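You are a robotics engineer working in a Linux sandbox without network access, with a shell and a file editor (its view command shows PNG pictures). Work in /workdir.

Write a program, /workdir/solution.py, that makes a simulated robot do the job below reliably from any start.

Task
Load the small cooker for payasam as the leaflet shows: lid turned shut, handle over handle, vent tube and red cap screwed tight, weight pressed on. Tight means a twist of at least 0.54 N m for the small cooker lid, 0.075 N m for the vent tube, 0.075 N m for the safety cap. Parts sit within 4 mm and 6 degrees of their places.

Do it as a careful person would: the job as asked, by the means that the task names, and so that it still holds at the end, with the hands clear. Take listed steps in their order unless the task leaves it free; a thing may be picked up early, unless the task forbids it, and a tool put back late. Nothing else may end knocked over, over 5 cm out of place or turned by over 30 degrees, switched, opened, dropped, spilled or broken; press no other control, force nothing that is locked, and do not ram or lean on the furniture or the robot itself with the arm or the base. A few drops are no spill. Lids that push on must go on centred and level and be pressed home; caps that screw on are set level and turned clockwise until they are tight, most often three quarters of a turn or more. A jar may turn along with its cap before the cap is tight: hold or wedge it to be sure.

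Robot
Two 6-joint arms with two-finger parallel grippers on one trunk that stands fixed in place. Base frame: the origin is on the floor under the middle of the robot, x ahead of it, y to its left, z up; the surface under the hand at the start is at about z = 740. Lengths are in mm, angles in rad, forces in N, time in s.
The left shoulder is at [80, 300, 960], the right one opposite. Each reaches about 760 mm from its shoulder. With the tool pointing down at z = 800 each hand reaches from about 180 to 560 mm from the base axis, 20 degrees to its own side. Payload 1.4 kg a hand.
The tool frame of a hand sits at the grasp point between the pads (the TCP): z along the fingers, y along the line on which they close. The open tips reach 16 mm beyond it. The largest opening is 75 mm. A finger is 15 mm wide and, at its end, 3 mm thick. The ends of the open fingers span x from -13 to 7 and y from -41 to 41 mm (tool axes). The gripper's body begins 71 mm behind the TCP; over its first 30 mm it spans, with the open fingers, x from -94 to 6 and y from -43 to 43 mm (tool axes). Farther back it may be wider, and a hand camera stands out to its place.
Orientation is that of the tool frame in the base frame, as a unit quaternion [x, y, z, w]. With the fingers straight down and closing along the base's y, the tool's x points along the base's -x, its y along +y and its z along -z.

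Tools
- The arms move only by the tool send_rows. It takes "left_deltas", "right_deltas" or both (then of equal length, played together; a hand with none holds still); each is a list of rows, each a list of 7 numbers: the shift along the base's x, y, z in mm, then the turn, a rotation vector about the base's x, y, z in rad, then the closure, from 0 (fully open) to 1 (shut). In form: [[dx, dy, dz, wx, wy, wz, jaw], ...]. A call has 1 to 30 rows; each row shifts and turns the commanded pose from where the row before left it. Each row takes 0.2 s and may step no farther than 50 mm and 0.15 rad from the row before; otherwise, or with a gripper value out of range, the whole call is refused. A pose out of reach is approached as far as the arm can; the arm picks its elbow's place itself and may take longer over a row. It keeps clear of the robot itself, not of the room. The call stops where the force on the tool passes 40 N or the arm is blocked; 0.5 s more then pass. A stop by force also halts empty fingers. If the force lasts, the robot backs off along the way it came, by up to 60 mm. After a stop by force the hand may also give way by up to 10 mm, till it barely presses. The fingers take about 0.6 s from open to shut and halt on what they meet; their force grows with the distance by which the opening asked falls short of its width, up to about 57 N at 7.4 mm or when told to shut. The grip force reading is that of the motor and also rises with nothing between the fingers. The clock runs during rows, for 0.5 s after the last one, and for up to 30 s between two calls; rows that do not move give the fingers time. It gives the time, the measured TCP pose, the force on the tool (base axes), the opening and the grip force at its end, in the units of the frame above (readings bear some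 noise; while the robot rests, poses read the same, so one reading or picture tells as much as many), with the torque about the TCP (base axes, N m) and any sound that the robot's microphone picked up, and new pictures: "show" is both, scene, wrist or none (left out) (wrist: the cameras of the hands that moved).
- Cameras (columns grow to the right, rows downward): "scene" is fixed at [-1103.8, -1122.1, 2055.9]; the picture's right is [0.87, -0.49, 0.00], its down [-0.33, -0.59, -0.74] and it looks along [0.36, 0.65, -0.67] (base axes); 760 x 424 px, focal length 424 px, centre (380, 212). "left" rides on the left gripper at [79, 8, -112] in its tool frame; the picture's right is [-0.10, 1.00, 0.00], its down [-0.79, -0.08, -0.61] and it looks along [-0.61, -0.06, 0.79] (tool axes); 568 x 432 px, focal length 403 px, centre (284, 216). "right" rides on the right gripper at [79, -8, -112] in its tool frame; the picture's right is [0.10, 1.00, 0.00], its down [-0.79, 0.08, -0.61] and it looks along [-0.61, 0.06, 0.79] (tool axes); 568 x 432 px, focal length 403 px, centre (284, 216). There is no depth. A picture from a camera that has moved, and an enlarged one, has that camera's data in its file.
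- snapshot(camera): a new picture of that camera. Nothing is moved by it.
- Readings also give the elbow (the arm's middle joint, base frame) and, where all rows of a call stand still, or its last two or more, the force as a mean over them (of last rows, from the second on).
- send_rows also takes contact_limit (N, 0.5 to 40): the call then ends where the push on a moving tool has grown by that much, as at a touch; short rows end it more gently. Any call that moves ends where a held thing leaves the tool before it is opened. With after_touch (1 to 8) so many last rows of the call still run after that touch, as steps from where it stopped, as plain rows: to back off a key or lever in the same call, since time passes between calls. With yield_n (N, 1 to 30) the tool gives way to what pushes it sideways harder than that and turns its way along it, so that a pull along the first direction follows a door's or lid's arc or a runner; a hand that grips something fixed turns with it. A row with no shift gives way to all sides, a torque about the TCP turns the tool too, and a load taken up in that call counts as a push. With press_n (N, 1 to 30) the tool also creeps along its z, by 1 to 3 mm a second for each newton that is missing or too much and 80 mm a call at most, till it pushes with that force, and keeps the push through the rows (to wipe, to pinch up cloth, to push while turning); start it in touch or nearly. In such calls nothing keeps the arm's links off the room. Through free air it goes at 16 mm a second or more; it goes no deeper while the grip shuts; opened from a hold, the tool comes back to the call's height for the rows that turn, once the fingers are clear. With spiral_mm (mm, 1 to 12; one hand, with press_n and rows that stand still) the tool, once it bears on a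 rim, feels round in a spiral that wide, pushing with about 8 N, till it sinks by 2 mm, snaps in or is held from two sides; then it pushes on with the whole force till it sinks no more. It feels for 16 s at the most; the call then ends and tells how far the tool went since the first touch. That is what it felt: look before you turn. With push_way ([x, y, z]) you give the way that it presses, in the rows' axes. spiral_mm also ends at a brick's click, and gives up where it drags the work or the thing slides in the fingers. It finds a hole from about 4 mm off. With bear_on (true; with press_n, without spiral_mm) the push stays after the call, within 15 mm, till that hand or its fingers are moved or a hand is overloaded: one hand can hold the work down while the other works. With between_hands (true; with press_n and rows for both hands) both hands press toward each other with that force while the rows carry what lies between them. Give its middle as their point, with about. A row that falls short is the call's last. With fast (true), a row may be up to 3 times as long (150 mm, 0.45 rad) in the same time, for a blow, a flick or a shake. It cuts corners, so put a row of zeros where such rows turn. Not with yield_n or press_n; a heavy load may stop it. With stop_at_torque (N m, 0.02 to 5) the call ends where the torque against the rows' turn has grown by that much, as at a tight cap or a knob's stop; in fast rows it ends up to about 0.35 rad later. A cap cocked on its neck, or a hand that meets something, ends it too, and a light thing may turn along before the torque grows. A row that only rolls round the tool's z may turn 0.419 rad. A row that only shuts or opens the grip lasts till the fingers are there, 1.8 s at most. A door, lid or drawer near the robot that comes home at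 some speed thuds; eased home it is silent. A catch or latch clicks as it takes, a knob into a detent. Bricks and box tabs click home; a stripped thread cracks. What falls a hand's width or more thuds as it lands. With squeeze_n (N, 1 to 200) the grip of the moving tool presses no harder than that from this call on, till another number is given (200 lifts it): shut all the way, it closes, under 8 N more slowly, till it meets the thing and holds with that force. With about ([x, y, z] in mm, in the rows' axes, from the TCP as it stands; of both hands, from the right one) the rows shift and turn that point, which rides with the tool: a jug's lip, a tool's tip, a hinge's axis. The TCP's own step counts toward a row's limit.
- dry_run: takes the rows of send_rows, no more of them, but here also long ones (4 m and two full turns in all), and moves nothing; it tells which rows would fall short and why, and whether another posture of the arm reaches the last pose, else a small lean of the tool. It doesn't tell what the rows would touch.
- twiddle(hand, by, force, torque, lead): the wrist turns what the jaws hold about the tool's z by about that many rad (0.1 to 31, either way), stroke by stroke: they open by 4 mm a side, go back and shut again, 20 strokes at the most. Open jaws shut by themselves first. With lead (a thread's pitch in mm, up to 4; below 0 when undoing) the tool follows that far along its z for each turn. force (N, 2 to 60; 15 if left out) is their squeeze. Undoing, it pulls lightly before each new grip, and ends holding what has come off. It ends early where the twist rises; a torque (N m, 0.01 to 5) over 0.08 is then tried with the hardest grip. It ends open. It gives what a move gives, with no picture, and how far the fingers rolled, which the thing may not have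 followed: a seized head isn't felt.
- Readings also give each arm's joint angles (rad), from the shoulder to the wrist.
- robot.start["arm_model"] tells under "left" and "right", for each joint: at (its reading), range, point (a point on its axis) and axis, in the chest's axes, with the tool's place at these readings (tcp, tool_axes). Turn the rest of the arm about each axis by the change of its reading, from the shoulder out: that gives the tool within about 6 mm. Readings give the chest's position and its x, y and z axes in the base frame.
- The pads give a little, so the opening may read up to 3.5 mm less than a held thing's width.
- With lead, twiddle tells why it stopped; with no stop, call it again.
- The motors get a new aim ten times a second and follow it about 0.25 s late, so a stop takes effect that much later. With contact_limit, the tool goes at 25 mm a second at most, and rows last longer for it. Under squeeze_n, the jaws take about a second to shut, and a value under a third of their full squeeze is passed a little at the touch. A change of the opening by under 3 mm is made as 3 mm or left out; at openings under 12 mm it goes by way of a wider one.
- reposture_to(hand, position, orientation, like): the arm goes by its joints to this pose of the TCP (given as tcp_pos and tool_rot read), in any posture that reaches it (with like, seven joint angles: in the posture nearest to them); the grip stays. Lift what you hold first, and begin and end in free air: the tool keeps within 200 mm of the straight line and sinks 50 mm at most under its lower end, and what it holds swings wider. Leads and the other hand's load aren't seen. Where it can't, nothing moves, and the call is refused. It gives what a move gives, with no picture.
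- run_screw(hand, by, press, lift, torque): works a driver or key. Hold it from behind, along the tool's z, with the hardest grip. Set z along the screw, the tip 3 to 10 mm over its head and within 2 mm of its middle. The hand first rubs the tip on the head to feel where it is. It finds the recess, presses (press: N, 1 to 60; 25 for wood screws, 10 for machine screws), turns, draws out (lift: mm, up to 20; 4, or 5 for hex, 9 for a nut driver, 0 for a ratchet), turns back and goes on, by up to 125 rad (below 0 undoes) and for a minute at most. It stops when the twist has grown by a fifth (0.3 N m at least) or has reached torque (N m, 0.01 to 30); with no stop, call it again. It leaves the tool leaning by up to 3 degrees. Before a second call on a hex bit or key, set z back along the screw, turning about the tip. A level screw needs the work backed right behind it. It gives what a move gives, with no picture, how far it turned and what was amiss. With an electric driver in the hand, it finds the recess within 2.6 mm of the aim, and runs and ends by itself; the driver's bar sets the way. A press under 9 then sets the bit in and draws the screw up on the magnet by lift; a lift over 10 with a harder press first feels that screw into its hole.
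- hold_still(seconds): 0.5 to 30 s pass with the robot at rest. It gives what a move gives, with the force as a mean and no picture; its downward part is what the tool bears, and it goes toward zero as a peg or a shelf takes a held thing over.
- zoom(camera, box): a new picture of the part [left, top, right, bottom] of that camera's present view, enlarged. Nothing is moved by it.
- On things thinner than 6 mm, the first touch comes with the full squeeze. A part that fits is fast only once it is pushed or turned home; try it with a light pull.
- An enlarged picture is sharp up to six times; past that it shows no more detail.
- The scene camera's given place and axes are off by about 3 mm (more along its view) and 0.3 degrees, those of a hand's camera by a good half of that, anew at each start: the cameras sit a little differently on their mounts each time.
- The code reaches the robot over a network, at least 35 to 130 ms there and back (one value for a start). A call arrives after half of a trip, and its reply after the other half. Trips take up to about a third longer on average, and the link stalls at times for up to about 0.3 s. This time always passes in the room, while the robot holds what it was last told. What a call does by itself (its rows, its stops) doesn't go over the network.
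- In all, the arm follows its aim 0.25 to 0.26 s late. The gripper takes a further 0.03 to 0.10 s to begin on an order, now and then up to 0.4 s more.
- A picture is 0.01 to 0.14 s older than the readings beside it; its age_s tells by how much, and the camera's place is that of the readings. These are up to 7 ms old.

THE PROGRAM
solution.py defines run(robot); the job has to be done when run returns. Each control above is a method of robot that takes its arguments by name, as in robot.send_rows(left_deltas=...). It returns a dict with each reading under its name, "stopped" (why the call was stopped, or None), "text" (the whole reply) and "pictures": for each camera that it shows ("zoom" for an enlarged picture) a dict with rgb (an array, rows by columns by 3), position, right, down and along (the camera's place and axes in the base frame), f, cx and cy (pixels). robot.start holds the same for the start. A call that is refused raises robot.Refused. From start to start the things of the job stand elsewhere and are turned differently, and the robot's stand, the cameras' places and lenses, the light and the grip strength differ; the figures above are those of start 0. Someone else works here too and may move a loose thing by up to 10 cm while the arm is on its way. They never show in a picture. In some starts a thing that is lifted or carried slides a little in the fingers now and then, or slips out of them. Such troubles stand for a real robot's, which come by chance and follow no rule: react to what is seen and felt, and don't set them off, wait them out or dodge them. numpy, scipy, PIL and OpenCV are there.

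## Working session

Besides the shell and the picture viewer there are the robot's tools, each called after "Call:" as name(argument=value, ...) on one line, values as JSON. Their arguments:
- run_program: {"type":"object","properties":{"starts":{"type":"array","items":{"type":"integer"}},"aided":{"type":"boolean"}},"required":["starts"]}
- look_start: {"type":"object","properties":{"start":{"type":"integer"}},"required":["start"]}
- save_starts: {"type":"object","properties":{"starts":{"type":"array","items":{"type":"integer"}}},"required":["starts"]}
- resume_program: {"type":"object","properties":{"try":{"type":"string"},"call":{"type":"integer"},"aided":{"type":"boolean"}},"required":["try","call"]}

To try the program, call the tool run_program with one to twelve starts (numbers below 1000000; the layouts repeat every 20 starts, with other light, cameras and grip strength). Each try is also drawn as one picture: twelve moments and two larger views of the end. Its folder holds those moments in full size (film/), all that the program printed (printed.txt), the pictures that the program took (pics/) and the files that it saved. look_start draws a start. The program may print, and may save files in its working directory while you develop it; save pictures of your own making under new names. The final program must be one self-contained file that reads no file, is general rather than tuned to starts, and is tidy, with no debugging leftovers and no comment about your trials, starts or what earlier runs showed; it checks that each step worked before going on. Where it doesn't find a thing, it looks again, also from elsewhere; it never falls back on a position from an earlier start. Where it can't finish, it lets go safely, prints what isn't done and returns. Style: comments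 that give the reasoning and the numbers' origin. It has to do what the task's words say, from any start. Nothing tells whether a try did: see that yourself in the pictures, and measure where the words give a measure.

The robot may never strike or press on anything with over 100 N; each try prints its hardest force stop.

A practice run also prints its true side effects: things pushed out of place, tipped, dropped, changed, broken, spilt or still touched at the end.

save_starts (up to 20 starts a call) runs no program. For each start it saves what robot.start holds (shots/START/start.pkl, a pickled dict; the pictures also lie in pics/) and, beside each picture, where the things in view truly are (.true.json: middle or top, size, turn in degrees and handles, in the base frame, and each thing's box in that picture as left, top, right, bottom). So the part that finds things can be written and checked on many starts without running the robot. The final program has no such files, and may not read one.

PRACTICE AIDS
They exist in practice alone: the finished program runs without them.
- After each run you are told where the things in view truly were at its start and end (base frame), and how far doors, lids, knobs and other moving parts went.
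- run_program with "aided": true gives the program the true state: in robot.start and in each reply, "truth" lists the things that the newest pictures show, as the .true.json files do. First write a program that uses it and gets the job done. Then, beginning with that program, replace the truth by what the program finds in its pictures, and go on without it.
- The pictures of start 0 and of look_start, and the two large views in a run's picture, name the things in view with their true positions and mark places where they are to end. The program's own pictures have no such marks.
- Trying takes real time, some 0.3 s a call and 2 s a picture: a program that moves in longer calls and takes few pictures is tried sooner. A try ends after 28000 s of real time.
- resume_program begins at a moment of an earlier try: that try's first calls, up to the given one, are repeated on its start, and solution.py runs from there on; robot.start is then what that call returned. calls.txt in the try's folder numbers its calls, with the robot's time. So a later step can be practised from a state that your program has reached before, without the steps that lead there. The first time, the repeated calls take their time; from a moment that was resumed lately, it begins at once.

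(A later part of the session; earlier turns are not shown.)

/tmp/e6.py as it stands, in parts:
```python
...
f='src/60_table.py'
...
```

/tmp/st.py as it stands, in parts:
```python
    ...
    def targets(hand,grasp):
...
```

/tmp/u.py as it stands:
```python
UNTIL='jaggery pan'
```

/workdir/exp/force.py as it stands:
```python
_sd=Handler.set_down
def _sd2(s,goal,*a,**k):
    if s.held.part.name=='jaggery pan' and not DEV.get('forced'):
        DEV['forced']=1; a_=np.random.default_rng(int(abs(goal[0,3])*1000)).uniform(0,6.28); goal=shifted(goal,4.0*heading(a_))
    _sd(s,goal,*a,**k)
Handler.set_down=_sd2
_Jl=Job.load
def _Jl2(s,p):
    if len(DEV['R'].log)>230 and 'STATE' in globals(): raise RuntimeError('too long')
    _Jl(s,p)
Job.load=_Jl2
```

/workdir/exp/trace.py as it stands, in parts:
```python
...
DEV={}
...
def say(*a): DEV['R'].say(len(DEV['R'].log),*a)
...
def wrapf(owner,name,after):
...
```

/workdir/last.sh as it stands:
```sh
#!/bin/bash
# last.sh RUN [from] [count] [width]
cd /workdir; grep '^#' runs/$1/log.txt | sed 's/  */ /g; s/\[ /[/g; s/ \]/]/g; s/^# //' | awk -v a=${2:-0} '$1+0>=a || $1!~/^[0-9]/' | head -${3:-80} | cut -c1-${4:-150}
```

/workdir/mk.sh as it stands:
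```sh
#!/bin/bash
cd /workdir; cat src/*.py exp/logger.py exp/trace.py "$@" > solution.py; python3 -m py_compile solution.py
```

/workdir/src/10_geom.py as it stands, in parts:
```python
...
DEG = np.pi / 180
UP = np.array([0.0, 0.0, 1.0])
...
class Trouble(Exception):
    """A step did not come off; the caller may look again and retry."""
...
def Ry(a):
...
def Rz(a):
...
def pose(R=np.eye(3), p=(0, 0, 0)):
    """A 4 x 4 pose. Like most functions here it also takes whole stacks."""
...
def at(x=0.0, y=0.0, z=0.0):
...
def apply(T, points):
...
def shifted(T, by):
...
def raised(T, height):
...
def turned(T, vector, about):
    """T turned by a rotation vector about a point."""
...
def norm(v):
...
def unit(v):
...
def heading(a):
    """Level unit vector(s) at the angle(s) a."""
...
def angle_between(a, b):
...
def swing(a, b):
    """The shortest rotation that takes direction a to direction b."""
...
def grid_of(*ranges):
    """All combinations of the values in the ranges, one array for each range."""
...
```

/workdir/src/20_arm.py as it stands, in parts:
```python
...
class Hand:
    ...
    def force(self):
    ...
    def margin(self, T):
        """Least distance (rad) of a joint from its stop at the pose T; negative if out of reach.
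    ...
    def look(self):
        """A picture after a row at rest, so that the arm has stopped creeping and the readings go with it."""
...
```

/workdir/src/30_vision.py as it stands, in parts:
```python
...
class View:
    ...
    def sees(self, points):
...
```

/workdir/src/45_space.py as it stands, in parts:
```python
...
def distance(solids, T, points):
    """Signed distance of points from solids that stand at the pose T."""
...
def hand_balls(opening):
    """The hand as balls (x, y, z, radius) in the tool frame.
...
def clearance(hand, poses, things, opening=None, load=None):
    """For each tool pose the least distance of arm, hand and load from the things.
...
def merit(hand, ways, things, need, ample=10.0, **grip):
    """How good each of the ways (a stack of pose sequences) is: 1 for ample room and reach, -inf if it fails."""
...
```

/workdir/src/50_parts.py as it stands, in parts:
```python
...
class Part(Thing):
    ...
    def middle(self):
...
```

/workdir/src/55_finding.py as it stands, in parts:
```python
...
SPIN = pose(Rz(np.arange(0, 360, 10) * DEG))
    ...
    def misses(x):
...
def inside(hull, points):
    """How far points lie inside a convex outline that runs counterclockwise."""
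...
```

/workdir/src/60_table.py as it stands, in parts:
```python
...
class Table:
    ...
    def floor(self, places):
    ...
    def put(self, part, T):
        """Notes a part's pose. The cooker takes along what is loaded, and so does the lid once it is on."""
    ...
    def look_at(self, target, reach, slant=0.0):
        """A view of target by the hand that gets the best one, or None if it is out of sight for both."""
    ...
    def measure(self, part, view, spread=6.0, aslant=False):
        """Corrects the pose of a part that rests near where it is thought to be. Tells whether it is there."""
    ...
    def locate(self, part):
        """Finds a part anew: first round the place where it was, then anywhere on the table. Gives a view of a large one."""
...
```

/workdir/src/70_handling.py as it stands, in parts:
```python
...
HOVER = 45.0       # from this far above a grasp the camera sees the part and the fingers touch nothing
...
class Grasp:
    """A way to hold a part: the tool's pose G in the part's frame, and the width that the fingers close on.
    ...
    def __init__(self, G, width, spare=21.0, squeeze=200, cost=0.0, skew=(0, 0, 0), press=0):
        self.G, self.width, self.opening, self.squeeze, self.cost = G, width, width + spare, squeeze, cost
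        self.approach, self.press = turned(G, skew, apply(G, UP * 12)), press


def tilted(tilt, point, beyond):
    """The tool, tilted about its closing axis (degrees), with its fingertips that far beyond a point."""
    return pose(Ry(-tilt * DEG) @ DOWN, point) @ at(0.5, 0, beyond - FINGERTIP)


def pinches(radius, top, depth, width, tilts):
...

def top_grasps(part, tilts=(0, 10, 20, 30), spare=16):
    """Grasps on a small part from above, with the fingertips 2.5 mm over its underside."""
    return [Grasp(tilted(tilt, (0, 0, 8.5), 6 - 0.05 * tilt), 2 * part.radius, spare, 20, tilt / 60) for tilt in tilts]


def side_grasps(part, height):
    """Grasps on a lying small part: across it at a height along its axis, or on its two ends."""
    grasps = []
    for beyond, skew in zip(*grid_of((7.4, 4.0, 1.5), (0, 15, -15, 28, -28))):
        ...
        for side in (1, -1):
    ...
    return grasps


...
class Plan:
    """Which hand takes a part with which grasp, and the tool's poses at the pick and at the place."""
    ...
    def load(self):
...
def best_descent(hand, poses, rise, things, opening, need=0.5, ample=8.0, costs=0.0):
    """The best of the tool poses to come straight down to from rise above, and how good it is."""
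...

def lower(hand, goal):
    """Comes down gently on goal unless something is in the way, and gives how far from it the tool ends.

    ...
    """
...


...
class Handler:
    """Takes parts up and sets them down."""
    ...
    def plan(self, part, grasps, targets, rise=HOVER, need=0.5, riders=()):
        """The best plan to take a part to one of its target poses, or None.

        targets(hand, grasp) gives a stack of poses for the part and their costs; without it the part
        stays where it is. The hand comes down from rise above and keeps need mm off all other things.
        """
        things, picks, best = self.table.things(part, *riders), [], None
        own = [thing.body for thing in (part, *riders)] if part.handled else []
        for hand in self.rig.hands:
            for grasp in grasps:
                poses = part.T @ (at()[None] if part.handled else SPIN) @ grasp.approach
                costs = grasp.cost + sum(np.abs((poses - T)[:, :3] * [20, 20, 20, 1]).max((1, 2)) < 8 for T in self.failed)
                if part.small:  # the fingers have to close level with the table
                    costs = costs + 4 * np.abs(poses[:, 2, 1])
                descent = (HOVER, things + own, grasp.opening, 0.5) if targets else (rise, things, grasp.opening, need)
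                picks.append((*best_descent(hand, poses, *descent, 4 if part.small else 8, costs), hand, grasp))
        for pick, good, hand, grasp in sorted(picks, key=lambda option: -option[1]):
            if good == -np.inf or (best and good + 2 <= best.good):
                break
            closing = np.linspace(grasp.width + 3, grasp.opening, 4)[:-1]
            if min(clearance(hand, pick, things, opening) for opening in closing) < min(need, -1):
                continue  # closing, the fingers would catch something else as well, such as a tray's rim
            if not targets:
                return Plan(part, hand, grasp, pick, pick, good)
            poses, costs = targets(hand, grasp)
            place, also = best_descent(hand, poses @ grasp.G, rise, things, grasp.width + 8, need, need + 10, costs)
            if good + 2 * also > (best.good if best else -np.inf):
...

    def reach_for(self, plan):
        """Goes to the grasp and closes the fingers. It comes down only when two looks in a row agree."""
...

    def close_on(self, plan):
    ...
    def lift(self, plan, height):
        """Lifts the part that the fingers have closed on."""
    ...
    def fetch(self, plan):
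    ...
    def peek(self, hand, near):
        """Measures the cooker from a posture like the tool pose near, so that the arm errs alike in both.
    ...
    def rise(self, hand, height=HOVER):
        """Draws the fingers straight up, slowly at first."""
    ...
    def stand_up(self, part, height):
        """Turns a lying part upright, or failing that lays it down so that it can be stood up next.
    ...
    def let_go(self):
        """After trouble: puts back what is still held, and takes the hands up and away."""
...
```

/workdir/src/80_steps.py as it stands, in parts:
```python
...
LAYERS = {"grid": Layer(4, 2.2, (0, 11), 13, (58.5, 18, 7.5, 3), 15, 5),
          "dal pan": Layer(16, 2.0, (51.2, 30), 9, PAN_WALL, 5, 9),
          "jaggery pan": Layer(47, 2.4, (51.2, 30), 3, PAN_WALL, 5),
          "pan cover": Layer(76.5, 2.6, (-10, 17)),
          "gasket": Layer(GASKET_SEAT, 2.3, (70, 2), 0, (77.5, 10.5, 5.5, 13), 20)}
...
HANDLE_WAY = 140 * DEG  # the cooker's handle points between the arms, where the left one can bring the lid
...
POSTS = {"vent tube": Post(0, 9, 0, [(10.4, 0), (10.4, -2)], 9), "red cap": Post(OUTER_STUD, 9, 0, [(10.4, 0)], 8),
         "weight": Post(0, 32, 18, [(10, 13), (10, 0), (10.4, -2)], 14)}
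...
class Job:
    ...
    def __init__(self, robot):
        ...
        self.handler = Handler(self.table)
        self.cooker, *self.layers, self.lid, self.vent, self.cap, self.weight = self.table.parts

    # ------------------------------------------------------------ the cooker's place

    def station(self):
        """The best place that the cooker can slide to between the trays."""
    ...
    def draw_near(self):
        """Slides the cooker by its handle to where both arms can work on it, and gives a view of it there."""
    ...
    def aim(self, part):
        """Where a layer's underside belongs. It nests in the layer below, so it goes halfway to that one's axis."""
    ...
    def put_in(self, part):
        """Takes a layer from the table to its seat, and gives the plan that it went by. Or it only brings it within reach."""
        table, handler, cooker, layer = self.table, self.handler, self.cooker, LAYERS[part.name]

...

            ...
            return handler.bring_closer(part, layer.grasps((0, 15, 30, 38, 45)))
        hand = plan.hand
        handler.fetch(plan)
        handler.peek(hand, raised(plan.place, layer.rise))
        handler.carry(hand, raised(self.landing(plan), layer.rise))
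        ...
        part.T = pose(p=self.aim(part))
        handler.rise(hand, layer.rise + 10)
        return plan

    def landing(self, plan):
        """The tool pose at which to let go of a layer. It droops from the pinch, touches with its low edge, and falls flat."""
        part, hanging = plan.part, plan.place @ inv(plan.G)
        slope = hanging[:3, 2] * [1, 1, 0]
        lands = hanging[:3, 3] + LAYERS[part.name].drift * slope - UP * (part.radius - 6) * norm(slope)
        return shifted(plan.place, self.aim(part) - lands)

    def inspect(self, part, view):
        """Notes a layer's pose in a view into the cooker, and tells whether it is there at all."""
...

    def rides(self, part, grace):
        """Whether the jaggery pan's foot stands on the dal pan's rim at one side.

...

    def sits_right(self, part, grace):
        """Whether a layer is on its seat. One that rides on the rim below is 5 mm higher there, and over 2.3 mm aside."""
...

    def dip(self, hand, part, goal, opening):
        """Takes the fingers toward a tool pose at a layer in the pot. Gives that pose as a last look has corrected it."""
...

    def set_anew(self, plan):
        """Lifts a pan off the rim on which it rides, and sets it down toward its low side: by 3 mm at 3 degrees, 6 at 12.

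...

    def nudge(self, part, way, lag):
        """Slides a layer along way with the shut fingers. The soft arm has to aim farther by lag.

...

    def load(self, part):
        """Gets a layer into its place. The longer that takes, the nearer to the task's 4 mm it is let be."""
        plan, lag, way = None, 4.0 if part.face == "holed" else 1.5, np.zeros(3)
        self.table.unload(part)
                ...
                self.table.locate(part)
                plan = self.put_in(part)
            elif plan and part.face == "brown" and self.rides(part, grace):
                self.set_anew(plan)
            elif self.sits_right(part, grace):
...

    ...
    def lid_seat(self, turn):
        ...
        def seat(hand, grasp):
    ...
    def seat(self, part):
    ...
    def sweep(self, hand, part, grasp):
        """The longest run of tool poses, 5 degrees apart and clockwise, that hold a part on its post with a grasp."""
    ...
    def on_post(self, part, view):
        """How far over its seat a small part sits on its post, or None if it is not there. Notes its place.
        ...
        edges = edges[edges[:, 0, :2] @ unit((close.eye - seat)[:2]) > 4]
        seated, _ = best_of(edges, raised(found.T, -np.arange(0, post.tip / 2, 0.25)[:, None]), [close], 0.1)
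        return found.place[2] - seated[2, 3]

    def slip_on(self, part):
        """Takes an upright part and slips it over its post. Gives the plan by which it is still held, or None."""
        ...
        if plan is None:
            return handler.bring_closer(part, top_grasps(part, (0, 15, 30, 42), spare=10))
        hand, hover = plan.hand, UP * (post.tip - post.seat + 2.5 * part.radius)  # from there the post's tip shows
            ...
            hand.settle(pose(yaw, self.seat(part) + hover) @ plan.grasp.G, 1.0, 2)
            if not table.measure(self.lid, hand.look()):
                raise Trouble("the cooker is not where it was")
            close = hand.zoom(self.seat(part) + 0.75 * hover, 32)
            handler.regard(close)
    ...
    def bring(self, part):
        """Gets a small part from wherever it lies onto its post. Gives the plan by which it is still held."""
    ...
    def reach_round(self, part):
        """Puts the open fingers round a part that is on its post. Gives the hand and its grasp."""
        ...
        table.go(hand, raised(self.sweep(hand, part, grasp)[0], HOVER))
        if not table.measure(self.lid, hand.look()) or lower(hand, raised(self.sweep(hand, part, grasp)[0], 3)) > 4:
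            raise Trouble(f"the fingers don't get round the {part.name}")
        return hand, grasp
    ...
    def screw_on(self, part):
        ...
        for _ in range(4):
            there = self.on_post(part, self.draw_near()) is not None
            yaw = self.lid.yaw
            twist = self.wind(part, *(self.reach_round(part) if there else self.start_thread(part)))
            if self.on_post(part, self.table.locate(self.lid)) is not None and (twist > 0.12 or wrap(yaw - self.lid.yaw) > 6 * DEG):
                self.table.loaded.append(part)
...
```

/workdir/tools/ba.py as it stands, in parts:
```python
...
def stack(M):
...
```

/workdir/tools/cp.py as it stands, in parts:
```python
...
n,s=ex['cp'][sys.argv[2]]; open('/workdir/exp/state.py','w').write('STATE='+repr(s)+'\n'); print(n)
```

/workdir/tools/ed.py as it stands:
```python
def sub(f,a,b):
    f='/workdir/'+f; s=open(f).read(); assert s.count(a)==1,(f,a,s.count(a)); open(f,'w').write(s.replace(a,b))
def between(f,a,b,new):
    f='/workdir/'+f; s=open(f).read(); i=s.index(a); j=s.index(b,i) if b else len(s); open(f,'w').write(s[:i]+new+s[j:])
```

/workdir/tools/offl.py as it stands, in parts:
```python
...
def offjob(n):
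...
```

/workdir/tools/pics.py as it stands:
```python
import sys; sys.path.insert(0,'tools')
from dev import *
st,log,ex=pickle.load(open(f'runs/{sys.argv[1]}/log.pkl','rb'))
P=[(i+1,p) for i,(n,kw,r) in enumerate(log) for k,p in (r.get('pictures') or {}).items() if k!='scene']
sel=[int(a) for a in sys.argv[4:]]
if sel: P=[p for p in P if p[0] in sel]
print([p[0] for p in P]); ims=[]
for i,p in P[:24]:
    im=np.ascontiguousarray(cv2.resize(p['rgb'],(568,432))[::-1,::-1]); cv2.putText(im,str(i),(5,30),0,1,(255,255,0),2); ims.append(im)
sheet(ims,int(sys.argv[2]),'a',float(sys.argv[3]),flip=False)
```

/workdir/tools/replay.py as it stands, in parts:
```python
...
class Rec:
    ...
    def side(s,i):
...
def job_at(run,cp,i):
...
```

```bash
cd /workdir && grep -n "best_descent\|\.plan(" src/*.py | cut -c1-200; grep -n "set_anew\|rides\|see_tilt" exp/*.py | grep -v truths | cut -c1-220; grep -n -A6 "def swing" src/10_geom.py; grep -n -A8 "def sees" src/30_vision.py; cat tools/cp.py
```

```text
src/70_handling.py:93:def best_descent(hand, poses, rise, things, opening, need=0.5, ample=8.0, costs=0.0):
src/70_handling.py:143:                picks.append((*best_descent(hand, poses, *descent, 4 if part.small else 8, costs), hand, grasp))
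src/70_handling.py:153:            place, also = best_descent(hand, poses @ grasp.G, rise, things, grasp.width + 8, need, need + 10, costs)
src/70_handling.py:315:        self.shift(self.plan(part, grasps, lambda hand, grasp: targets[hand]))
src/70_handling.py:333:        plan = self.plan(part, square, upright, 30)
src/70_handling.py:339:                then = self.plan(part, square, upright, 30)
src/70_handling.py:343:            plan = self.plan(part, grasps, lambda hand, grasp: (poses, 1 + np.array(costs) + 4 * np.abs((poses @ grasp.G)[:, 2, 1])), 30)
src/80_steps.py:101:            plan = handler.plan(cooker, handle_grasps((115, 140, 165), 102 if self.lid in table.loaded else 92), ends, riders=table.loaded)
src/80_steps.py:132:        plan = handler.plan(part, layer.grasps((0, 10, 15, 20, 25, 30)), seats, layer.rise, need=-1)
src/80_steps.py:239:                options.append((*best_descent(hand, shifted(ends, -way - run_up), layer.rise, things, 0, -1, costs=cost), hand))
src/80_steps.py:331:        plan = handler.plan(lid, stud_grasps(), seat, 40)
src/80_steps.py:369:        plan = self.handler.plan(lid, handle_grasps((140, 160), 13), lambda hand, grasp: (self.lid_seat(turn)[None], 0.0))
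src/80_steps.py:393:        plan = self.handler.plan(both, grasps, lambda hand, grasp: ((both.T @ leaning)[None], 0.0), 60, riders=[cooker, *table.loaded])
src/80_steps.py:481:        plan = handler.plan(part, top_grasps(part), starts, need=-2)
exp/trace.py:77:wrapf(Job,'rides',lambda r,s,p,g:say('see_tilt',r,f'a{angle_between(s.table.latest[0]-p.middle,UP)/DEG:.0f} est{angle_between(p.T[:3,2],UP)/DEG:.1f}',p.T[:2,2],p.place-s.cooker.place,tell(p.name)))
exp/trace.py:78:wrapf(Job,'set_anew',lambda r,s,p:say('set_anew',tell(p.part.name),tell('dal pan')))
112:def swing(a, b):
113-    """The shortest rotation that takes direction a to direction b."""
114-    return rot(unit(np.cross(a, b)) * angle_between(a, b))
115-
116-
117-def gap(A, B):
118-    """Shift and rotation vector that lead from pose A to pose B."""
76:    def sees(self, points):
77-        return sample(self.free, self.project(points)) > 0.99
78-
79-    def greenness(self, sigma=0.8):
80-        """(G - R) / (G + R): about 0.2 on the trays, -0.16 on the wood and 0 on steel and rubber."""
81-        c = blurred(self.rgb, sigma)
82-        return (c[..., 1] - c[..., 0]) / (c[..., 1] + c[..., 0] + 8)
83-
84-    @lru_cache(1)
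# cp.py RUN NAME -> exp/state.py ; prints the call to resume from (relative to that run's own start)
import sys,pickle
st,log,ex=pickle.load(open(f'/workdir/runs/{sys.argv[1]}/log.pkl','rb'))
n,s=ex['cp'][sys.argv[2]]; open('/workdir/exp/state.py','w').write('STATE='+repr(s)+'\n'); print(n)
```

```bash
cd /workdir && python3 - <<'E'
import sys; sys.path.insert(0,'tools')
from ed import *
H='src/70_handling.py'; S='src/80_steps.py'
sub(H,'''        self.approach, self.press = turned(G, skew, apply(G, UP * 12)), press
''','''        self.approach, self.press = turned(G, skew, apply(G, UP * 12)), press

    @property
    def swept(self):
        """Points that the fingertips pass as they close. They must catch nothing else, such as a tray's rim."""
        points = np.vstack([hand_balls(opening)[:, :3] for opening in (self.width + 3, (self.width + self.opening) / 2)])
        return points[points[:, 2] > 8]
''')
between(H,'def best_descent(','def lower(','''def best_descent(hand, poses, rise, things, need, ample, costs, **grip):
    """The best of the tool poses to come straight down to from rise above, and how good it is."""
    good = np.full(len(poses), -np.inf)
    sensible = (poses[:, 2, 2] < -0.6) & (np.abs(poses[:, 2, 1]) < 0.45)
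    if sensible.any():
        ways = np.stack([raised(poses[sensible], height) for height in np.linspace(0, rise, 2 + int(rise / 60))], 1)
        good[sensible] = merit(hand, ways, things, need, ample, **grip)
    good = good - costs
    return poses[good.argmax()], good.max()


''')
between(H,'''        """The best plan to take a part''','    def reach_for(','''        """The best plan to take a part to one of its target poses, or None.

        targets(hand, grasp) gives a stack of poses for the part and their costs. The hand comes down
        there from rise above and keeps need mm off all other things.
        """
        things, picks, best = self.table.things(part, *riders), [], None
        own = [thing.body for thing in (part, *riders)] if part.handled else []
        for hand in self.rig.hands:
            for grasp in grasps:
                poses = part.T @ (at()[None] if part.handled else SPIN) @ grasp.approach
                costs = grasp.cost + sum(2.5 * (np.abs((poses - T)[:, :3] * [20, 20, 20, 1]).max((1, 2)) < 8) for T in self.failed)
                if part.small:  # the fingers have to close level with the table
                    costs = costs + 4 * np.abs(poses[:, 2, 1])
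                grip = dict(opening=grasp.opening, load=None if part.handled else grasp.swept)
                picks.append((*best_descent(hand, poses, HOVER, things + own, 0.5, 4 if part.small else 8, costs, **grip), hand, grasp))
        for pick, good, hand, grasp in sorted(picks, key=lambda option: -option[1]):
            if good == -np.inf or (best and good + 2 <= best.good):
                break
            poses, costs = targets(hand, grasp)
            place, also = best_descent(hand, poses @ grasp.G, rise, things, need, need + 10, costs, opening=grasp.width + 8)
            if good + 2 * also > (best.good if best else -np.inf):
                best = Plan(part, hand, grasp, pick, place, good + 2 * also)
        return best

''')
sub(S,'best_descent(hand, shifted(ends, -way - run_up), layer.rise, things, 0, -1, costs=cost)','best_descent(hand, shifted(ends, -way - run_up), layer.rise, things, -1, 8, cost, opening=0)')
# riding pan
sub(S,'''self.cap, self.weight = self.table.parts
''','''self.cap, self.weight = self.table.parts
        self.plans = {}    # for each layer, the plan by which it was put in
        self.misses = []   # for each time that the jaggery pan rode on the rim below, the direction of its low side
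''')
sub(S,'''"""Takes a layer from the table to its seat, and gives the plan that it went by. Or it only brings it within reach."""''','''"""Takes a layer from the table to its seat, or only brings it within reach."""''')
sub(S,'''        hand = plan.hand
        handler.fetch(plan)
        handler.peek(hand, raised(plan.place, layer.rise))''','''        hand, self.plans[part] = plan.hand, plan
        handler.fetch(plan)
        handler.peek(hand, raised(plan.place, layer.rise))''')
sub(S,'''        handler.rise(hand, layer.rise + 10)
        return plan
''','''        handler.rise(hand, layer.rise + 10)
''')
sub(S,'''        """The tool pose at which to let go of a layer. It droops from the pinch, touches with its low edge, and falls flat."""
''','''        """The tool pose at which to let go of a layer. It droops from the pinch, touches with its low edge, and falls flat.

        The arm errs much the same each time, so a pan that has missed its nest is aimed 2 mm toward the side that was low.
        """
''')
sub(S,'''        return shifted(plan.place, self.aim(part) - lands)''','''        return shifted(plan.place, self.aim(part) - lands + 2 * sum(self.misses) * (part.face == "brown"))''')
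between(S,'    def rides(','    def sits_right(','''    def rides(self, part):
        """Whether the jaggery pan's foot stands on the dal pan's rim at one side.

        That tilts it by 3 to 5 degrees, which shows only from aslant; seated, it seems to lean by up to 1.5.
        Each miss adds to the limit, lest a trick of the light keeps the pan going to and fro.
        """
        table, cooker = self.table, self.cooker
        off, view = part.place - cooker.place, table.look_at(part.middle, 250, 32 * DEG)
        seen = view and table.measure(cooker, view, aslant=True) and self.inspect(part, view)
        part.T = shifted(part.T, (cooker.place + off - part.place) * ([0.5, 0.5, 0] if seen else 1))  # the mean of both looks
        return angle_between(part.T[:3, 2], UP) > (1.7 + 0.25 * len(self.misses)) * DEG

''')
between(S,'    def set_anew(','    def nudge(','''    def take_out(self, plan):
        """Takes a pan that rides on the rim below back to the table, and sees that the pan below still sits right.

        If pushed, it would only drag that one along. So it would if pinched elsewhere than where it was let go,
        since the flat pads swing it round.
        """
        handler, part, home, meant = self.handler, plan.part, plan.pick, plan.place @ inv(plan.grasp.G)
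        lying = pose(swing(meant[:3, 2], part.T[:3, 2]) @ meant[:3, :3], part.place)
        pinch = pose(plan.place[:3, :3], apply(lying, plan.grasp.G[:3, 3]))
        again = Plan(part, plan.hand, plan.grasp, self.dip(plan.hand, part, pinch, 13), home, plan.good)
        handler.close_on(again)
        self.misses.append(unit(part.T[:3, 2] * [1, 1, 0]))
        handler.lift(again, LAYERS[part.name].rise)
        again.pick = home
        handler.let_go()
        self.load(self.layers[self.layers.index(part) - 1])

''')
sub(S,'''        plan, lag, way = None, 4.0 if''','''        lag, way = 4.0 if''')
sub(S,'''                plan = self.put_in(part)
            elif plan and part.face == "brown" and self.rides(part, grace):
                self.set_anew(plan)''','''                self.put_in(part)
            elif part.face == "brown" and part in self.plans and self.rides(part):
                self.take_out(self.plans[part])''')
# posts
sub(S,'np.arange(0, post.tip / 2, 0.25)','np.arange(0, post.tip - post.seat - 4.5, 0.25)')
sub(S,'''    def slip_on(self, part):''','''    def is_on(self, part, view):
        """Whether a small part is on its post. Where a view of the lid leaves that post out, it takes another."""
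        if not view.sees(self.seat(part) + part.corners).all():
            view = self.table.look_at(self.seat(part), 220, 20 * DEG)
            if not (view and self.table.measure(self.lid, view, aslant=True)):
                raise Trouble(f"the place of the {part.name} is out of sight")
        return self.on_post(part, view) is not None

    def slip_on(self, part):''')
sub(S,'''            if not table.measure(self.lid, hand.look()):
                raise Trouble("the cooker is not where it was")
            close''','''            if not table.measure(self.lid, hand.look(), aslant=True):
                raise Trouble("the cooker is not where it was")
            close''')
sub(S,'''        if not table.measure(self.lid, hand.look()) or lower(hand, raised(self.sweep(hand, part, grasp)[0], 3)) > 4:
''','''        if not table.measure(self.lid, hand.look(), aslant=True):
            raise Trouble("the cooker is not where it was")
        if lower(hand, raised(self.sweep(hand, part, grasp)[0], 3)) > 4:
''')
sub(S,'''            there = self.on_post(part, self.draw_near()) is not None
            yaw''','''            there = self.is_on(part, self.draw_near())
            yaw''')
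sub(S,'''            if self.on_post(part, self.table.locate(self.lid)) is not None and (twist''','''            if self.is_on(part, self.table.locate(self.lid)) and (twist''')
sub(S,'''            there = self.on_post(part, self.draw_near()) is not None
            hand = self.reach_round(part)[0] if there else self.bring(part).hand''','''            hand = self.reach_round(part)[0] if self.is_on(part, self.draw_near()) else self.bring(part).hand''')
sub('exp/trace.py',"lambda r,s,p,g:say('see_tilt'","lambda r,s,p:say('see_tilt'")
sub('exp/trace.py',"wrapf(Job,'set_anew',lambda r,s,p:say('set_anew'","wrapf(Job,'take_out',lambda r,s,p:say('take_out'")
open('exp/force.py','w').write('''_sd=Handler.set_down
def _sd2(s,goal,*a,**k):
    if s.held.part.name=='jaggery pan' and norm((goal[:3,3]-s.table.cooker.place)[:2])<80:
        if 'forced' not in DEV: DEV['forced']=np.random.default_rng(int(abs(goal[0,3])*1000)).uniform(0,6.28)
        goal=shifted(goal,4.0*heading(DEV['forced']))
    _sd(s,goal,*a,**k)
Handler.set_down=_sd2
''')
E
sed -n 1,200p exp/trace.py | grep -n "def begin" -A22; for r in 148 149 150 151 154; do python3 tools/cp.py 058_start$r "dal pan"; done;  python3 tools/cp.py 058_start149 "vent tube"
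```

```text
57:def begin(R):
58-    J=Job(R); t=J.table
59-    if 'STATE' not in globals():
60-        attempt(J,t.survey); checkpoint('survey'); return J
61-    s=pickle.loads(STATE)
62-    for h,c in zip(J.rig.hands,s['cal']): h.offsets,h.stand,h.mount,h.drift,h.jaw=c; h.look()
63-    for p,T in zip(t.parts,s['T']): p.T=T
64-    t.loaded=[p for n in s['loaded'] for p in t.parts if p.name==n]; t.trays=s['trays']; t.top=s['top']
65-    t.furniture=[Thing("tray", TRAY_SOLIDS, pose(Rz(yaw), (x, y, TABLE))) for x, y, yaw in t.trays]
66-    if s['leaflet']: t.leaflet=Thing('leaflet',[Box(*np.array(s['leaflet'][:2]).T)],s['leaflet'][2])
67-    return J
68-def traced(main):
69-    def run(robot):
70-        R=DEV['R']=Logged(robot); DEV['fits']=[]; DEV['cp']={}
71-        try: main(R)
72-        except Exception as e:
73-            R.say('CRASH',traceback.format_exc().replace('\n','\n# ')); print('CRASH',repr(e)[:150])
74-        J=DEV['J']; R.save(dict(fits=DEV['fits'],cp=DEV['cp'],cal=[[h.offsets,h.stand,h.mount] for h in J.rig.hands]))
75-    return run
76-wrapf(Job,'nudge',lambda r,s,p,w,l:say('nudged',p.name,w[:2],f'lag{l:.1f}',tell(p.name)))
77-wrapf(Job,'rides',lambda r,s,p:say('see_tilt',r,f'a{angle_between(s.table.latest[0]-p.middle,UP)/DEG:.0f} est{angle_between(p.T[:3,2],UP)/DEG:.1f}',p.T[:2,2],p.place-s.cooker.place,tell(p.name)))
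78-wrapf(Job,'take_out',lambda r,s,p:say('take_out',tell(p.part.name),tell('dal pan')))
149
147
194
210
248
521
```

```bash
cd /workdir && (time python3 tools/plans.py 0 1 2 3 4 5 6 7 8 9 > /tmp/plans_after_a.txt 2>&1 &  python3 tools/plans.py 10 11 12 13 14 15 16 17 18 19 > /tmp/plans_after_b.txt 2>&1; wait); diff /tmp/plans_before_a.txt /tmp/plans_after_a.txt | grep '^>' ; diff /tmp/plans_before_b.txt /tmp/plans_after_b.txt | grep '^>'
```

```text
> 0 [ 338. -140.] r1.9 r2.4 r2.2 r3.0 r1.5 | lid l1.9 r3.0 r-0.7 | v[245, 235, 215] ----------r1.4 r1.8 r2.4 | r[245, 235, 215] r2.3 | w[245, 235, 215] ----------r1.5 r2.6 r2.7
> 1 [ 413. -150.] r1.1 r2.4 r2.2 r3.0 r1.5 | lid l1.6 r3.0 r-0.8 | v[235, 235, 215] r-0.6 r2.3 | r[235, 235, 210] r2.2 | w[235, 235, 205] r2.1 r2.5
> 6 [ 338. -159.] r1.9 r2.4 r2.2 r3.0 r1.5 | lid l1.8 r3.0 r-0.7 | v[245, 235, 215] r-1.0 r2.4 | r[245, 235, 215] r2.3 | w[245, 235, 215] r0.4 r2.7
> 15 [339. -66.] l1.9 r2.4 r2.2 r3.0 r1.5 | lid l2.0 l3.0 r-1.0 | v[245, 235, 215] ----------r1.0 r1.8 r2.4 | r[245, 235, 215] r2.3 | w[245, 235, 210] r2.2 r2.6
real	2m34.102s
user	2m25.389s
sys	0m1.932s
```

```bash
cd /workdir && python3 tools/cp.py 058_start149 "vent tube" && ./mk.sh exp/state.py exp/m3.py
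```

```text
521
```

Call:
resume_program(try="058_start149", call=521, aided=true)

```text
start 149: the program ran to its end; ended at 1379 s after 158 calls; force stops 0; side effects: none; picture: runs/059_start149/film.png
truly, at the start (base frame, mm): small cooker middle [429.0, -182.0, 801.0], turned -178.0 degrees; cooker grid middle [522.0, 13.0, 753.0], turned 86.0 degrees; dal pan middle [360.0, -365.0, 762.0], turned 90.0 degrees; jaggery pan middle [510.0, -365.0, 762.0], turned 90.0 degrees; pan cover middle [362.0, 24.0, 757.0], turned 86.0 degrees; rubber gasket middle [435.0, -605.0, 749.0], turned 90.0 degrees; small cooker lid middle [456.0, 215.0, 769.0], turned -94.0 degrees; vent tube middle [647.0, -436.0, 750.0], turned 164.0 degrees; safety cap middle [272.0, -440.0, 747.0], turned 39.0 degrees; whistle weight middle [392.0, -481.0, 756.0], turned -43.0 degrees; green tray middle [452.0, 158.0, 746.0], turned -94.0 degrees; green tray middle [435.0, -505.0, 746.0], turned -90.0 degrees
truly, at the end (base frame, mm): small cooker middle [322.0, -99.0, 801.0], turned 119.0 degrees; small cooker lid middle [320.0, -95.0, 877.0], turned 119.0 degrees; vent tube middle [343.0, -137.0, 909.0], turned 42.0 degrees; safety cap middle [272.0, -440.0, 747.0], turned 39.0 degrees; whistle weight middle [392.0, -481.0, 757.0], turned -1.0 degrees; green tray middle [435.0, -505.0, 746.0], turned -90.0 degrees; green tray middle [452.0, 158.0, 746.0], turned -94.0 degrees
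Trouble: no hand can take the part where it lies.
Trouble: no hand can take the part where it lies.
Trouble: no hand can take the part where it lies.
Trouble: no hand can take the part where it lies.
Trouble: no hand can take the part where it lies.
Trouble: no hand can take the part where it lies.
GAVE UP red cap
```

```bash
cd /workdir && cat tools/replay.py | head -40; cat > /tmp/c.py <<'E'
import sys; sys.path.insert(0,'/workdir/tools')
from replay import *
J=job_at('058_start149','vent tube',529); t=J.table; p=J.cap
print(p.T[:3,3],t.trays)
for hand in J.rig.hands[1:]:
  for tilt,g in zip((0,15,30,42),top_grasps(p,(0,15,30,42),spare=10)):
    poses=p.T@SPIN@g.approach
    ways=np.stack([raised(poses,h) for h in (0,45)],1)
    m=hand.margin(ways).min(-1); c=clearance(hand,ways,t.things(p),g.opening).min(-1); c2=clearance(hand,ways,t.things(p),g.opening,g.swept).min(-1)
    print(tilt); print(' '.join(f'{k*10}:{c[k]:.1f}/{c2[k]:.1f}' for k in range(36) if m[k]>0.04))
E
python3 /tmp/c.py
```

```text
import sys; sys.path.insert(0,'/workdir/tools')
from offl import *
PARTS={p.name:p for p in make_parts()}
class Rec:
    "a logged run; views are rebuilt with the logged calibration. Call numbers count from 1."
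    def __init__(s,run):
        s.start,s.log,s.extra=pickle.load(open(f'/workdir/runs/{run}/log.pkl','rb')); s.rig=Rig(FakeRobot(s.start))
        for h,c in zip(s.rig.hands,s.extra['cal']): h.offsets,h.stand,h.mount=c[0],c[1] if np.ndim(c[1])==2 else pose(p=c[1]),c[2]
    def side(s,i):
        n,kw,r=s.log[i-1]; return kw.get('camera') or ('left' if 'left_deltas' in kw else 'right')
    def shots(s): return [i+1 for i,(n,kw,r) in enumerate(s.log) if n=='snapshot' or kw.get('show')]
    def view(s,i):
        n,kw,r=s.log[i-1]; h=getattr(s.rig,s.side(i)); j=i-1
        while 'left_tcp_pos' not in s.log[j][2]: j-=1
        s.rig.reply=s.log[j][2]
        h.whole=s.log[max(c for c in s.shots() if c<=i and s.side(c)==h.side)-1][2]['pictures'][h.side]
        v=View(h,r['pictures']['zoom' if n=='zoom' else h.side])
        for f in s.extra.get('fits',[]):
            if f[0]==i: h.stand=shifted(h.stand,f[4][:3,3]-v.eye); v.update(); break
        return v
    def fits(s,i): return [f for f in s.extra['fits'] if f[0]==i]
    def survey(s): return [s.view(i) for i in s.shots()[:16]]
    def truth(s,i):
        d={}
        for n,kw,r in s.log[:i]:
            for t in r.get('truth') or []:
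                nm=t['name']
                if nm=='green tray': nm='trayL' if t['centre'][1]>-100 else 'trayR'
                d[nm]=t
        return d
def job_at(run,cp,i):
    "a Job with the state of a checkpoint and the readings of call i"
    R=Rec(run); J=Job(FakeRobot(R.start)); t=J.table; s=pickle.loads(R.extra['cp'][cp][1]); j=i-1
    while 'left_tcp_pos' not in R.log[j][2]: j-=1
    J.rig.reply=R.log[j][2]
    for h,c in zip(J.rig.hands,s['cal']): h.offsets,h.stand,h.mount,h.drift,h.jaw=c; h.whole=R.start['pictures'][h.side]
    for p,T in zip(t.parts,s['T']): p.T=T
    t.loaded=[p for n in s['loaded'] for p in t.parts if p.name==n]; t.trays=s['trays']; t.top=s['top']
    t.furniture=[Thing("tray", TRAY_SOLIDS, pose(Rz(yaw), (x, y, TABLE))) for x, y, yaw in t.trays]
    if s['leaflet']: t.leaflet=Thing('leaflet',[Box(*np.array(s['leaflet'][:2]).T)],s['leaflet'][2])Traceback (most recent call last):
  File "/tmp/c.py", line 3, in <module>
    J=job_at('058_start149','vent tube',529); t=J.table; p=J.cap
                                                ^^^^^^^
AttributeError: 'tuple' object has no attribute 'table'
```

```bash
cd /workdir && tail -3 tools/replay.py; sed -i "s/^J=job_at('058_start149','vent tube',529)/J=[x for x in job_at('058_start149','vent tube',529) if isinstance(x,Job)][0]/" /tmp/c.py; python3 /tmp/c.py; python3 tools/pics.py 058_start149 2 1 528 529
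```

```text
    t.furniture=[Thing("tray", TRAY_SOLIDS, pose(Rz(yaw), (x, y, TABLE))) for x, y, yaw in t.trays]
    if s['leaflet']: t.leaflet=Thing('leaflet',[Box(*np.array(s['leaflet'][:2]).T)],s['leaflet'][2])
    return R,J
[ 275.33 -438.49  740.  ] [[ 452.44  158.29   -0.07]
 [ 437.14 -503.71    0.  ]]
0
0:-2.1/-2.1 10:-2.1/-2.1 20:-3.5/-3.5 30:-4.3/-4.5 40:-4.3/-4.7 50:-4.2/-4.7 60:-4.0/-4.9 70:-4.8/-4.9 80:-4.9/-4.9 90:-4.7/-4.8 210:-4.7/-4.7 220:-4.7/-5.0 230:-3.9/-4.4 240:-4.3/-4.6 250:-4.6/-4.8 260:-5.0/-5.0 270:-4.7/-4.8 280:-4.9/-4.9 290:-4.8/-4.9 300:-4.0/-4.9 310:-4.2/-4.7 320:-4.3/-4.6 330:-4.3/-4.5 340:-3.5/-3.5 350:-2.1/-2.1
15
0:-31.3/-31.3 10:-29.6/-29.6 20:-24.5/-24.5 30:-7.0/-7.0 40:-4.1/-4.1 50:-4.5/-4.5 60:-4.1/-4.1 70:-4.9/-4.9 80:-4.8/-4.8 220:-4.7/-4.9 230:-4.2/-4.6 240:-4.5/-4.5 250:-4.1/-4.6 260:-4.9/-4.9 270:-4.7/-4.8 280:-4.8/-4.8 290:-4.9/-4.9 300:-4.1/-4.1 310:-4.5/-4.5 320:-4.7/-4.7 330:-16.1/-16.1 340:-24.5/-24.5 350:-29.6/-29.6
30
0:-55.1/-55.1 10:-43.7/-43.7 20:-20.5/-20.5 30:-3.1/-3.1 40:-4.8/-4.8 50:-4.6/-5.0 60:-4.5/-5.0 70:-4.5/-4.6 230:-4.0/-4.5 240:-4.3/-4.5 250:-4.3/-4.5 260:-4.3/-4.8 270:-4.7/-4.8 280:-4.3/-4.7 290:-4.5/-4.6 300:-4.5/-5.0 310:-6.0/-6.0 320:-22.9/-22.9 330:-36.7/-36.7 340:-46.8/-46.8 350:-53.0/-53.0
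42
0:-67.5/-67.5 10:-41.5/-41.5 20:-16.2/-16.2 30:-3.1/-3.1 40:-4.7/-4.7 50:-4.6/-4.7 240:-3.7/-4.9 250:-4.3/-4.6 260:-4.3/-4.7 270:-4.7/-4.8 280:-4.2/-4.7 290:-4.6/-4.6 300:-4.5/-4.7 310:-14.1/-14.1 340:-58.6/-58.6 350:-65.4/-65.4
[528, 529]
```

View /workdir/pics/a.png

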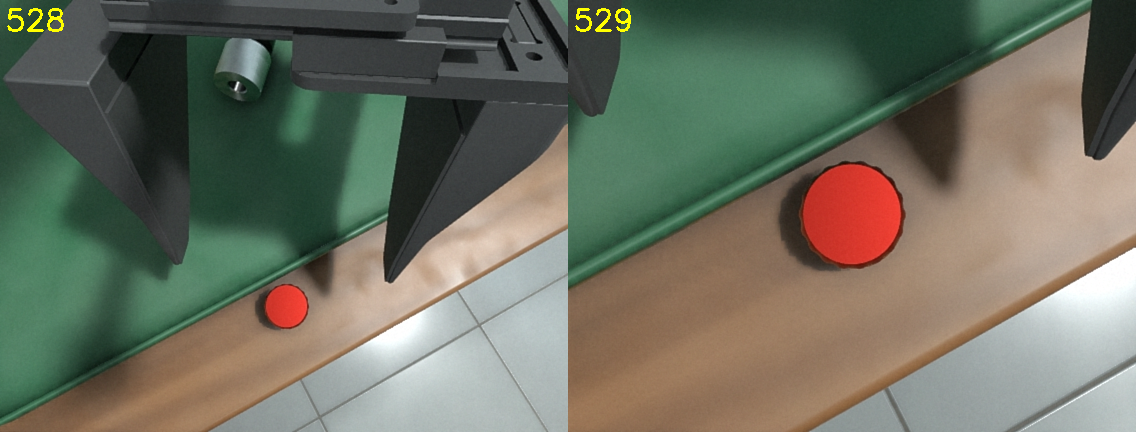

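```bash
cd /workdir && python3 - <<'E'
import sys; sys.path.insert(0,'tools')
from ed import *
H='src/70_handling.py'; S='src/80_steps.py'
between(H,'def top_grasps(','def side_grasps(','''def top_grasps(part, tilts=(0, 10, 20, 30), spare=16, offsets=(0,)):
    """Grasps on a small part from above, with the fingertips 2.5 mm over its underside.

    An offset draws the fingers' broad side back, for a part that stands close to something.
    """
    return [Grasp(tilted(tilt, (-offset, 0, 8.5), 6 - 0.05 * tilt), 2 * part.radius, spare, 20, tilt / 60 + offset / 10)
            for tilt, offset in zip(*grid_of(tilts, offsets))]


''')
sub(S,'top_grasps(part, (0, 15, 30, 42), spare=10)','top_grasps(part, (0, 15, 30, 42), 10, (0, 3, 6))')
E
cat > tools/mc.py <<'E'
import sys; sys.path.insert(0,'/workdir/tools')
from offl import *
class Stop(Exception): pass
rng=np.random.default_rng(int(sys.argv[1])); bad=0; N=int(sys.argv[2])
for it in range(N):
    n=rng.integers(20); J=offjob(n); t=J.table; H=J.handler
    t.put(J.cooker,pose(Rz(HANDLE_WAY),J.station()))
    for p in J.layers: p.T=pose(p=J.aim(p)); t.loaded.append(p)
    J.lid.T=J.lid_seat(0); t.loaded.append(J.lid)
    part=[J.vent,J.cap,J.weight][rng.integers(3)]; home=part.place if part.T is not None else np.array([*t.trays[1][:2],744])
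    for p in (J.vent,J.cap,J.weight): p.T=None
    lying=rng.random()<(0.2 if part is J.cap else 0.7)
    for k in range(100000):
        xy=home[:2]+rng.uniform(-100,100,2); c=np.array([*xy,0.]); z=t.floor(c)
        T=pose(Rz(rng.uniform(0,7))@Ry(np.pi/2),c+UP*(z+part.radius))@at(z=-part.height/2) if lying else pose(p=c+UP*z)
        pts=apply(T,part.corners)*[1,1,0]+UP*749
        d=min(distance(f.solids[1:],f.T,pts).min() for f in t.furniture)
        if -2<d<5 and inside(t.top,c)>15 and norm((c-J.cooker.place)[:2])>110: break
    else: continue
    part.T=T; plans=[]; P=Handler.plan
    def plan(*a,**k):
        p=P(H,*a,**k); plans.append(p); return p
    def stop(*a,**k): raise Stop
    H.plan=plan; H.fetch=stop
    try: H.stand_up(part,POSTS[part.name].waist) if lying else J.slip_on(part)
    except Stop: pass
    except Trouble: bad+=1; print('NOPLAN',n,part.name,'lying' if lying else 'up',part.middle.round(),T[:2,2],f'gap{d+2:.1f}',z,flush=True)
print('bad',bad,'of',N)
E
./mk.sh exp/state.py exp/m3.py; (timeout 550 python3 tools/mc.py 1 45 > /tmp/mc1.txt 2>&1 & timeout 550 python3 tools/mc.py 2 45 > /tmp/mc2.txt 2>&1; wait); cat /tmp/mc1.txt /tmp/mc2.txt
```

```text
NOPLAN 4 vent tube lying [ 648. -422.  750.] [-0.56  0.83] gap1.0 740.0
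bad 1 of 45
NOPLAN 7 vent tube lying [ 643. -294.  750.] [1.   0.06] gap1.5 740.0
NOPLAN 4 vent tube lying [ 641. -457.  750.] [1.   0.04] gap2.8 740.0
bad 2 of 45
```

Call:
resume_program(try="058_start149", call=521, aided=true)

```text
start 149: the program ran to its end; ended at 1420 s after 200 calls; force stops 0; side effects: none; picture: runs/060_start149/film.png
truly, at the start (base frame, mm): small cooker middle [429.0, -182.0, 801.0], turned -178.0 degrees; cooker grid middle [522.0, 13.0, 753.0], turned 86.0 degrees; dal pan middle [360.0, -365.0, 762.0], turned 90.0 degrees; jaggery pan middle [510.0, -365.0, 762.0], turned 90.0 degrees; pan cover middle [362.0, 24.0, 757.0], turned 86.0 degrees; rubber gasket middle [435.0, -605.0, 749.0], turned 90.0 degrees; small cooker lid middle [456.0, 215.0, 769.0], turned -94.0 degrees; vent tube middle [647.0, -436.0, 750.0], turned 164.0 degrees; safety cap middle [272.0, -440.0, 747.0], turned 39.0 degrees; whistle weight middle [392.0, -481.0, 756.0], turned -43.0 degrees; green tray middle [452.0, 158.0, 746.0], turned -94.0 degrees; green tray middle [435.0, -505.0, 746.0], turned -90.0 degrees
truly, at the end (base frame, mm): small cooker middle [338.0, -89.0, 801.0], turned 107.0 degrees; small cooker lid middle [337.0, -85.0, 877.0], turned 107.0 degrees; vent tube middle [351.0, -131.0, 909.0], turned 30.0 degrees; safety cap middle [366.0, -180.0, 901.0], turned 134.0 degrees; whistle weight middle [351.0, -131.0, 929.0], turned -2.0 degrees; green tray middle [435.0, -505.0, 746.0], turned -90.0 degrees; green tray middle [452.0, 158.0, 746.0], turned -94.0 degrees
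Trouble: no hand can take the part where it lies.
```

```bash
cd /workdir && ./last.sh 060_start149 0 40 140 | grep -vE "on_post|fit_large"
```

```text
10 small red cap s0.61 n69 tilt3 err [3.08 0.97 2.76]
10 plan red cap None
10 plan red cap None
10 TROUBLE no hand can take the part where it lies
19 small red cap
26 small red cap s0.52 n67 tilt0 err [4.03 0.78 1.73]
26 plan red cap None
26 plan red cap right -0.01 pick[264. -447. 757.] z[0.58 0.33 -0.74] place[415. -350. 761.] z[0.67 0. -0.74] w20
30 fit measure red cap r s0.61 n73 d[-0.29 -0.36 0.53] tilt0.0 err[4.25 0.17 1.03]
34 fit measure red cap r s0.64 n75 d[0.07 -0.43 -0.05] tilt0.0 err[4.32 -0.26 0.45]
37 lower 0.5 [-0.8 1. 0.3]
38 grip 19.1 [-0.5 0.7 0.3]
44 lower 0.8 [0.3 -0.7 1.2]
50 small red cap s0.42 n47 tilt0 err [2.71 0.8 2.86]
50 plan red cap right 2.37 pick[428. -351. 763.] z[0. 0. -1.] place[371. -183. 912.] z[0. 0. -1.] w20
54 fit measure red cap r s0.74 n95 d[1.22 0.91 1.62] tilt0.0 err[4.04 1.65 2.12]
58 fit measure red cap r s0.76 n97 d[-0.26 -0.66 -0.41] tilt0.0 err[3.78 0.99 0.09]
61 lower 0.2 [0.7 1. 0.7]
62 grip 19.1 [-0.2 0.4 2.2]
68 fit regard red cap r s0.92 n44 d[-0.28 0.32 0.25] tilt0.5 err[2.25 0.76 -0.57]
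68 fit slip_on shape r s0.52 n76 d[-0.17 -0.13 0.12] tilt0.0 
71 lower 0.8 [-0.4 0. 0.8]
75 sink 7 5.3 [-0.6 0.3 0.2]
76 sink 2 1.8 [0.1 0. 0.8]
79 twist red cap 200 M 0.03 TRUE[25.3 -46.65 164.] y-52 t0
80 sink -2 -1.2 [0.3 0. 0.]
84 grip 19.4 [0.9 -0.6 2.8]
87 twist red cap 200 M 0.03 TRUE[25.3 -46.65 163.] y109 t0
```

```bash
cd /workdir && python3 - <<'E'
import sys; sys.path.insert(0,'tools')
from ed import *
H='src/70_handling.py'; S='src/80_steps.py'
sub(H,'6 - 0.05 * tilt), 2 * part.radius, spare, 20, tilt / 60 + offset / 10)','6 - 0.05 * abs(tilt)), 2 * part.radius, spare, 20, abs(tilt) / 60 + offset / 10)')
sub(S,'top_grasps(part, (0, 15, 30, 42), 10, (0, 3, 6))','top_grasps(part, (-24, -12, 0, 15, 30, 42), 10, (0, 3, 6))')
E
cat > /tmp/c.py <<'E'
import sys; sys.path.insert(0,'/workdir/tools')
from replay import *
R,J=job_at('058_start149','vent tube',529); t=J.table; p=J.cap
for hand in J.rig.hands[1:]:
  for (tilt,o),g in zip(zip(*grid_of((-24,-12,0),(0,3,6))),top_grasps(p,(-24,-12,0),10,(0,3,6))):
    poses=p.T@SPIN@g.approach
    ways=np.stack([raised(poses,h) for h in (0,45)],1)
    m=hand.margin(ways).min(-1); c2=clearance(hand,ways,t.things(p),g.opening,g.swept).min(-1)
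    print(tilt,o,' '.join(f'{k*10}:{c2[k]:.1f}' for k in range(36) if m[k]>0.04 and c2[k]>-2))
J.handler.shift=lambda plan:print(plan and (plan.good,plan.pick[:3,2],plan.pick[:3,3],plan.place[:3,3]))
J.slip_on(p)
E
python3 /tmp/c.py
```

```text
-24 0 
-24 3 0:0.2
-24 6 
-12 0 
-12 3 0:0.1
-12 6 0:2.0 10:0.1 350:0.0
0 0 
0 3 
0 6 
(np.float64(0.8050341687183511), array([-0.21,  0.  , -0.98]), array([ 271.13, -438.49,  759.36]), array([ 425.8 , -350.  ,  763.36]))
```

```bash
cd /workdir && echo "UNTIL='pan cover'" > /tmp/u.py && ./mk.sh exp/land.py exp/force.py /tmp/u.py exp/m3.py
```

```text
(no output)
```

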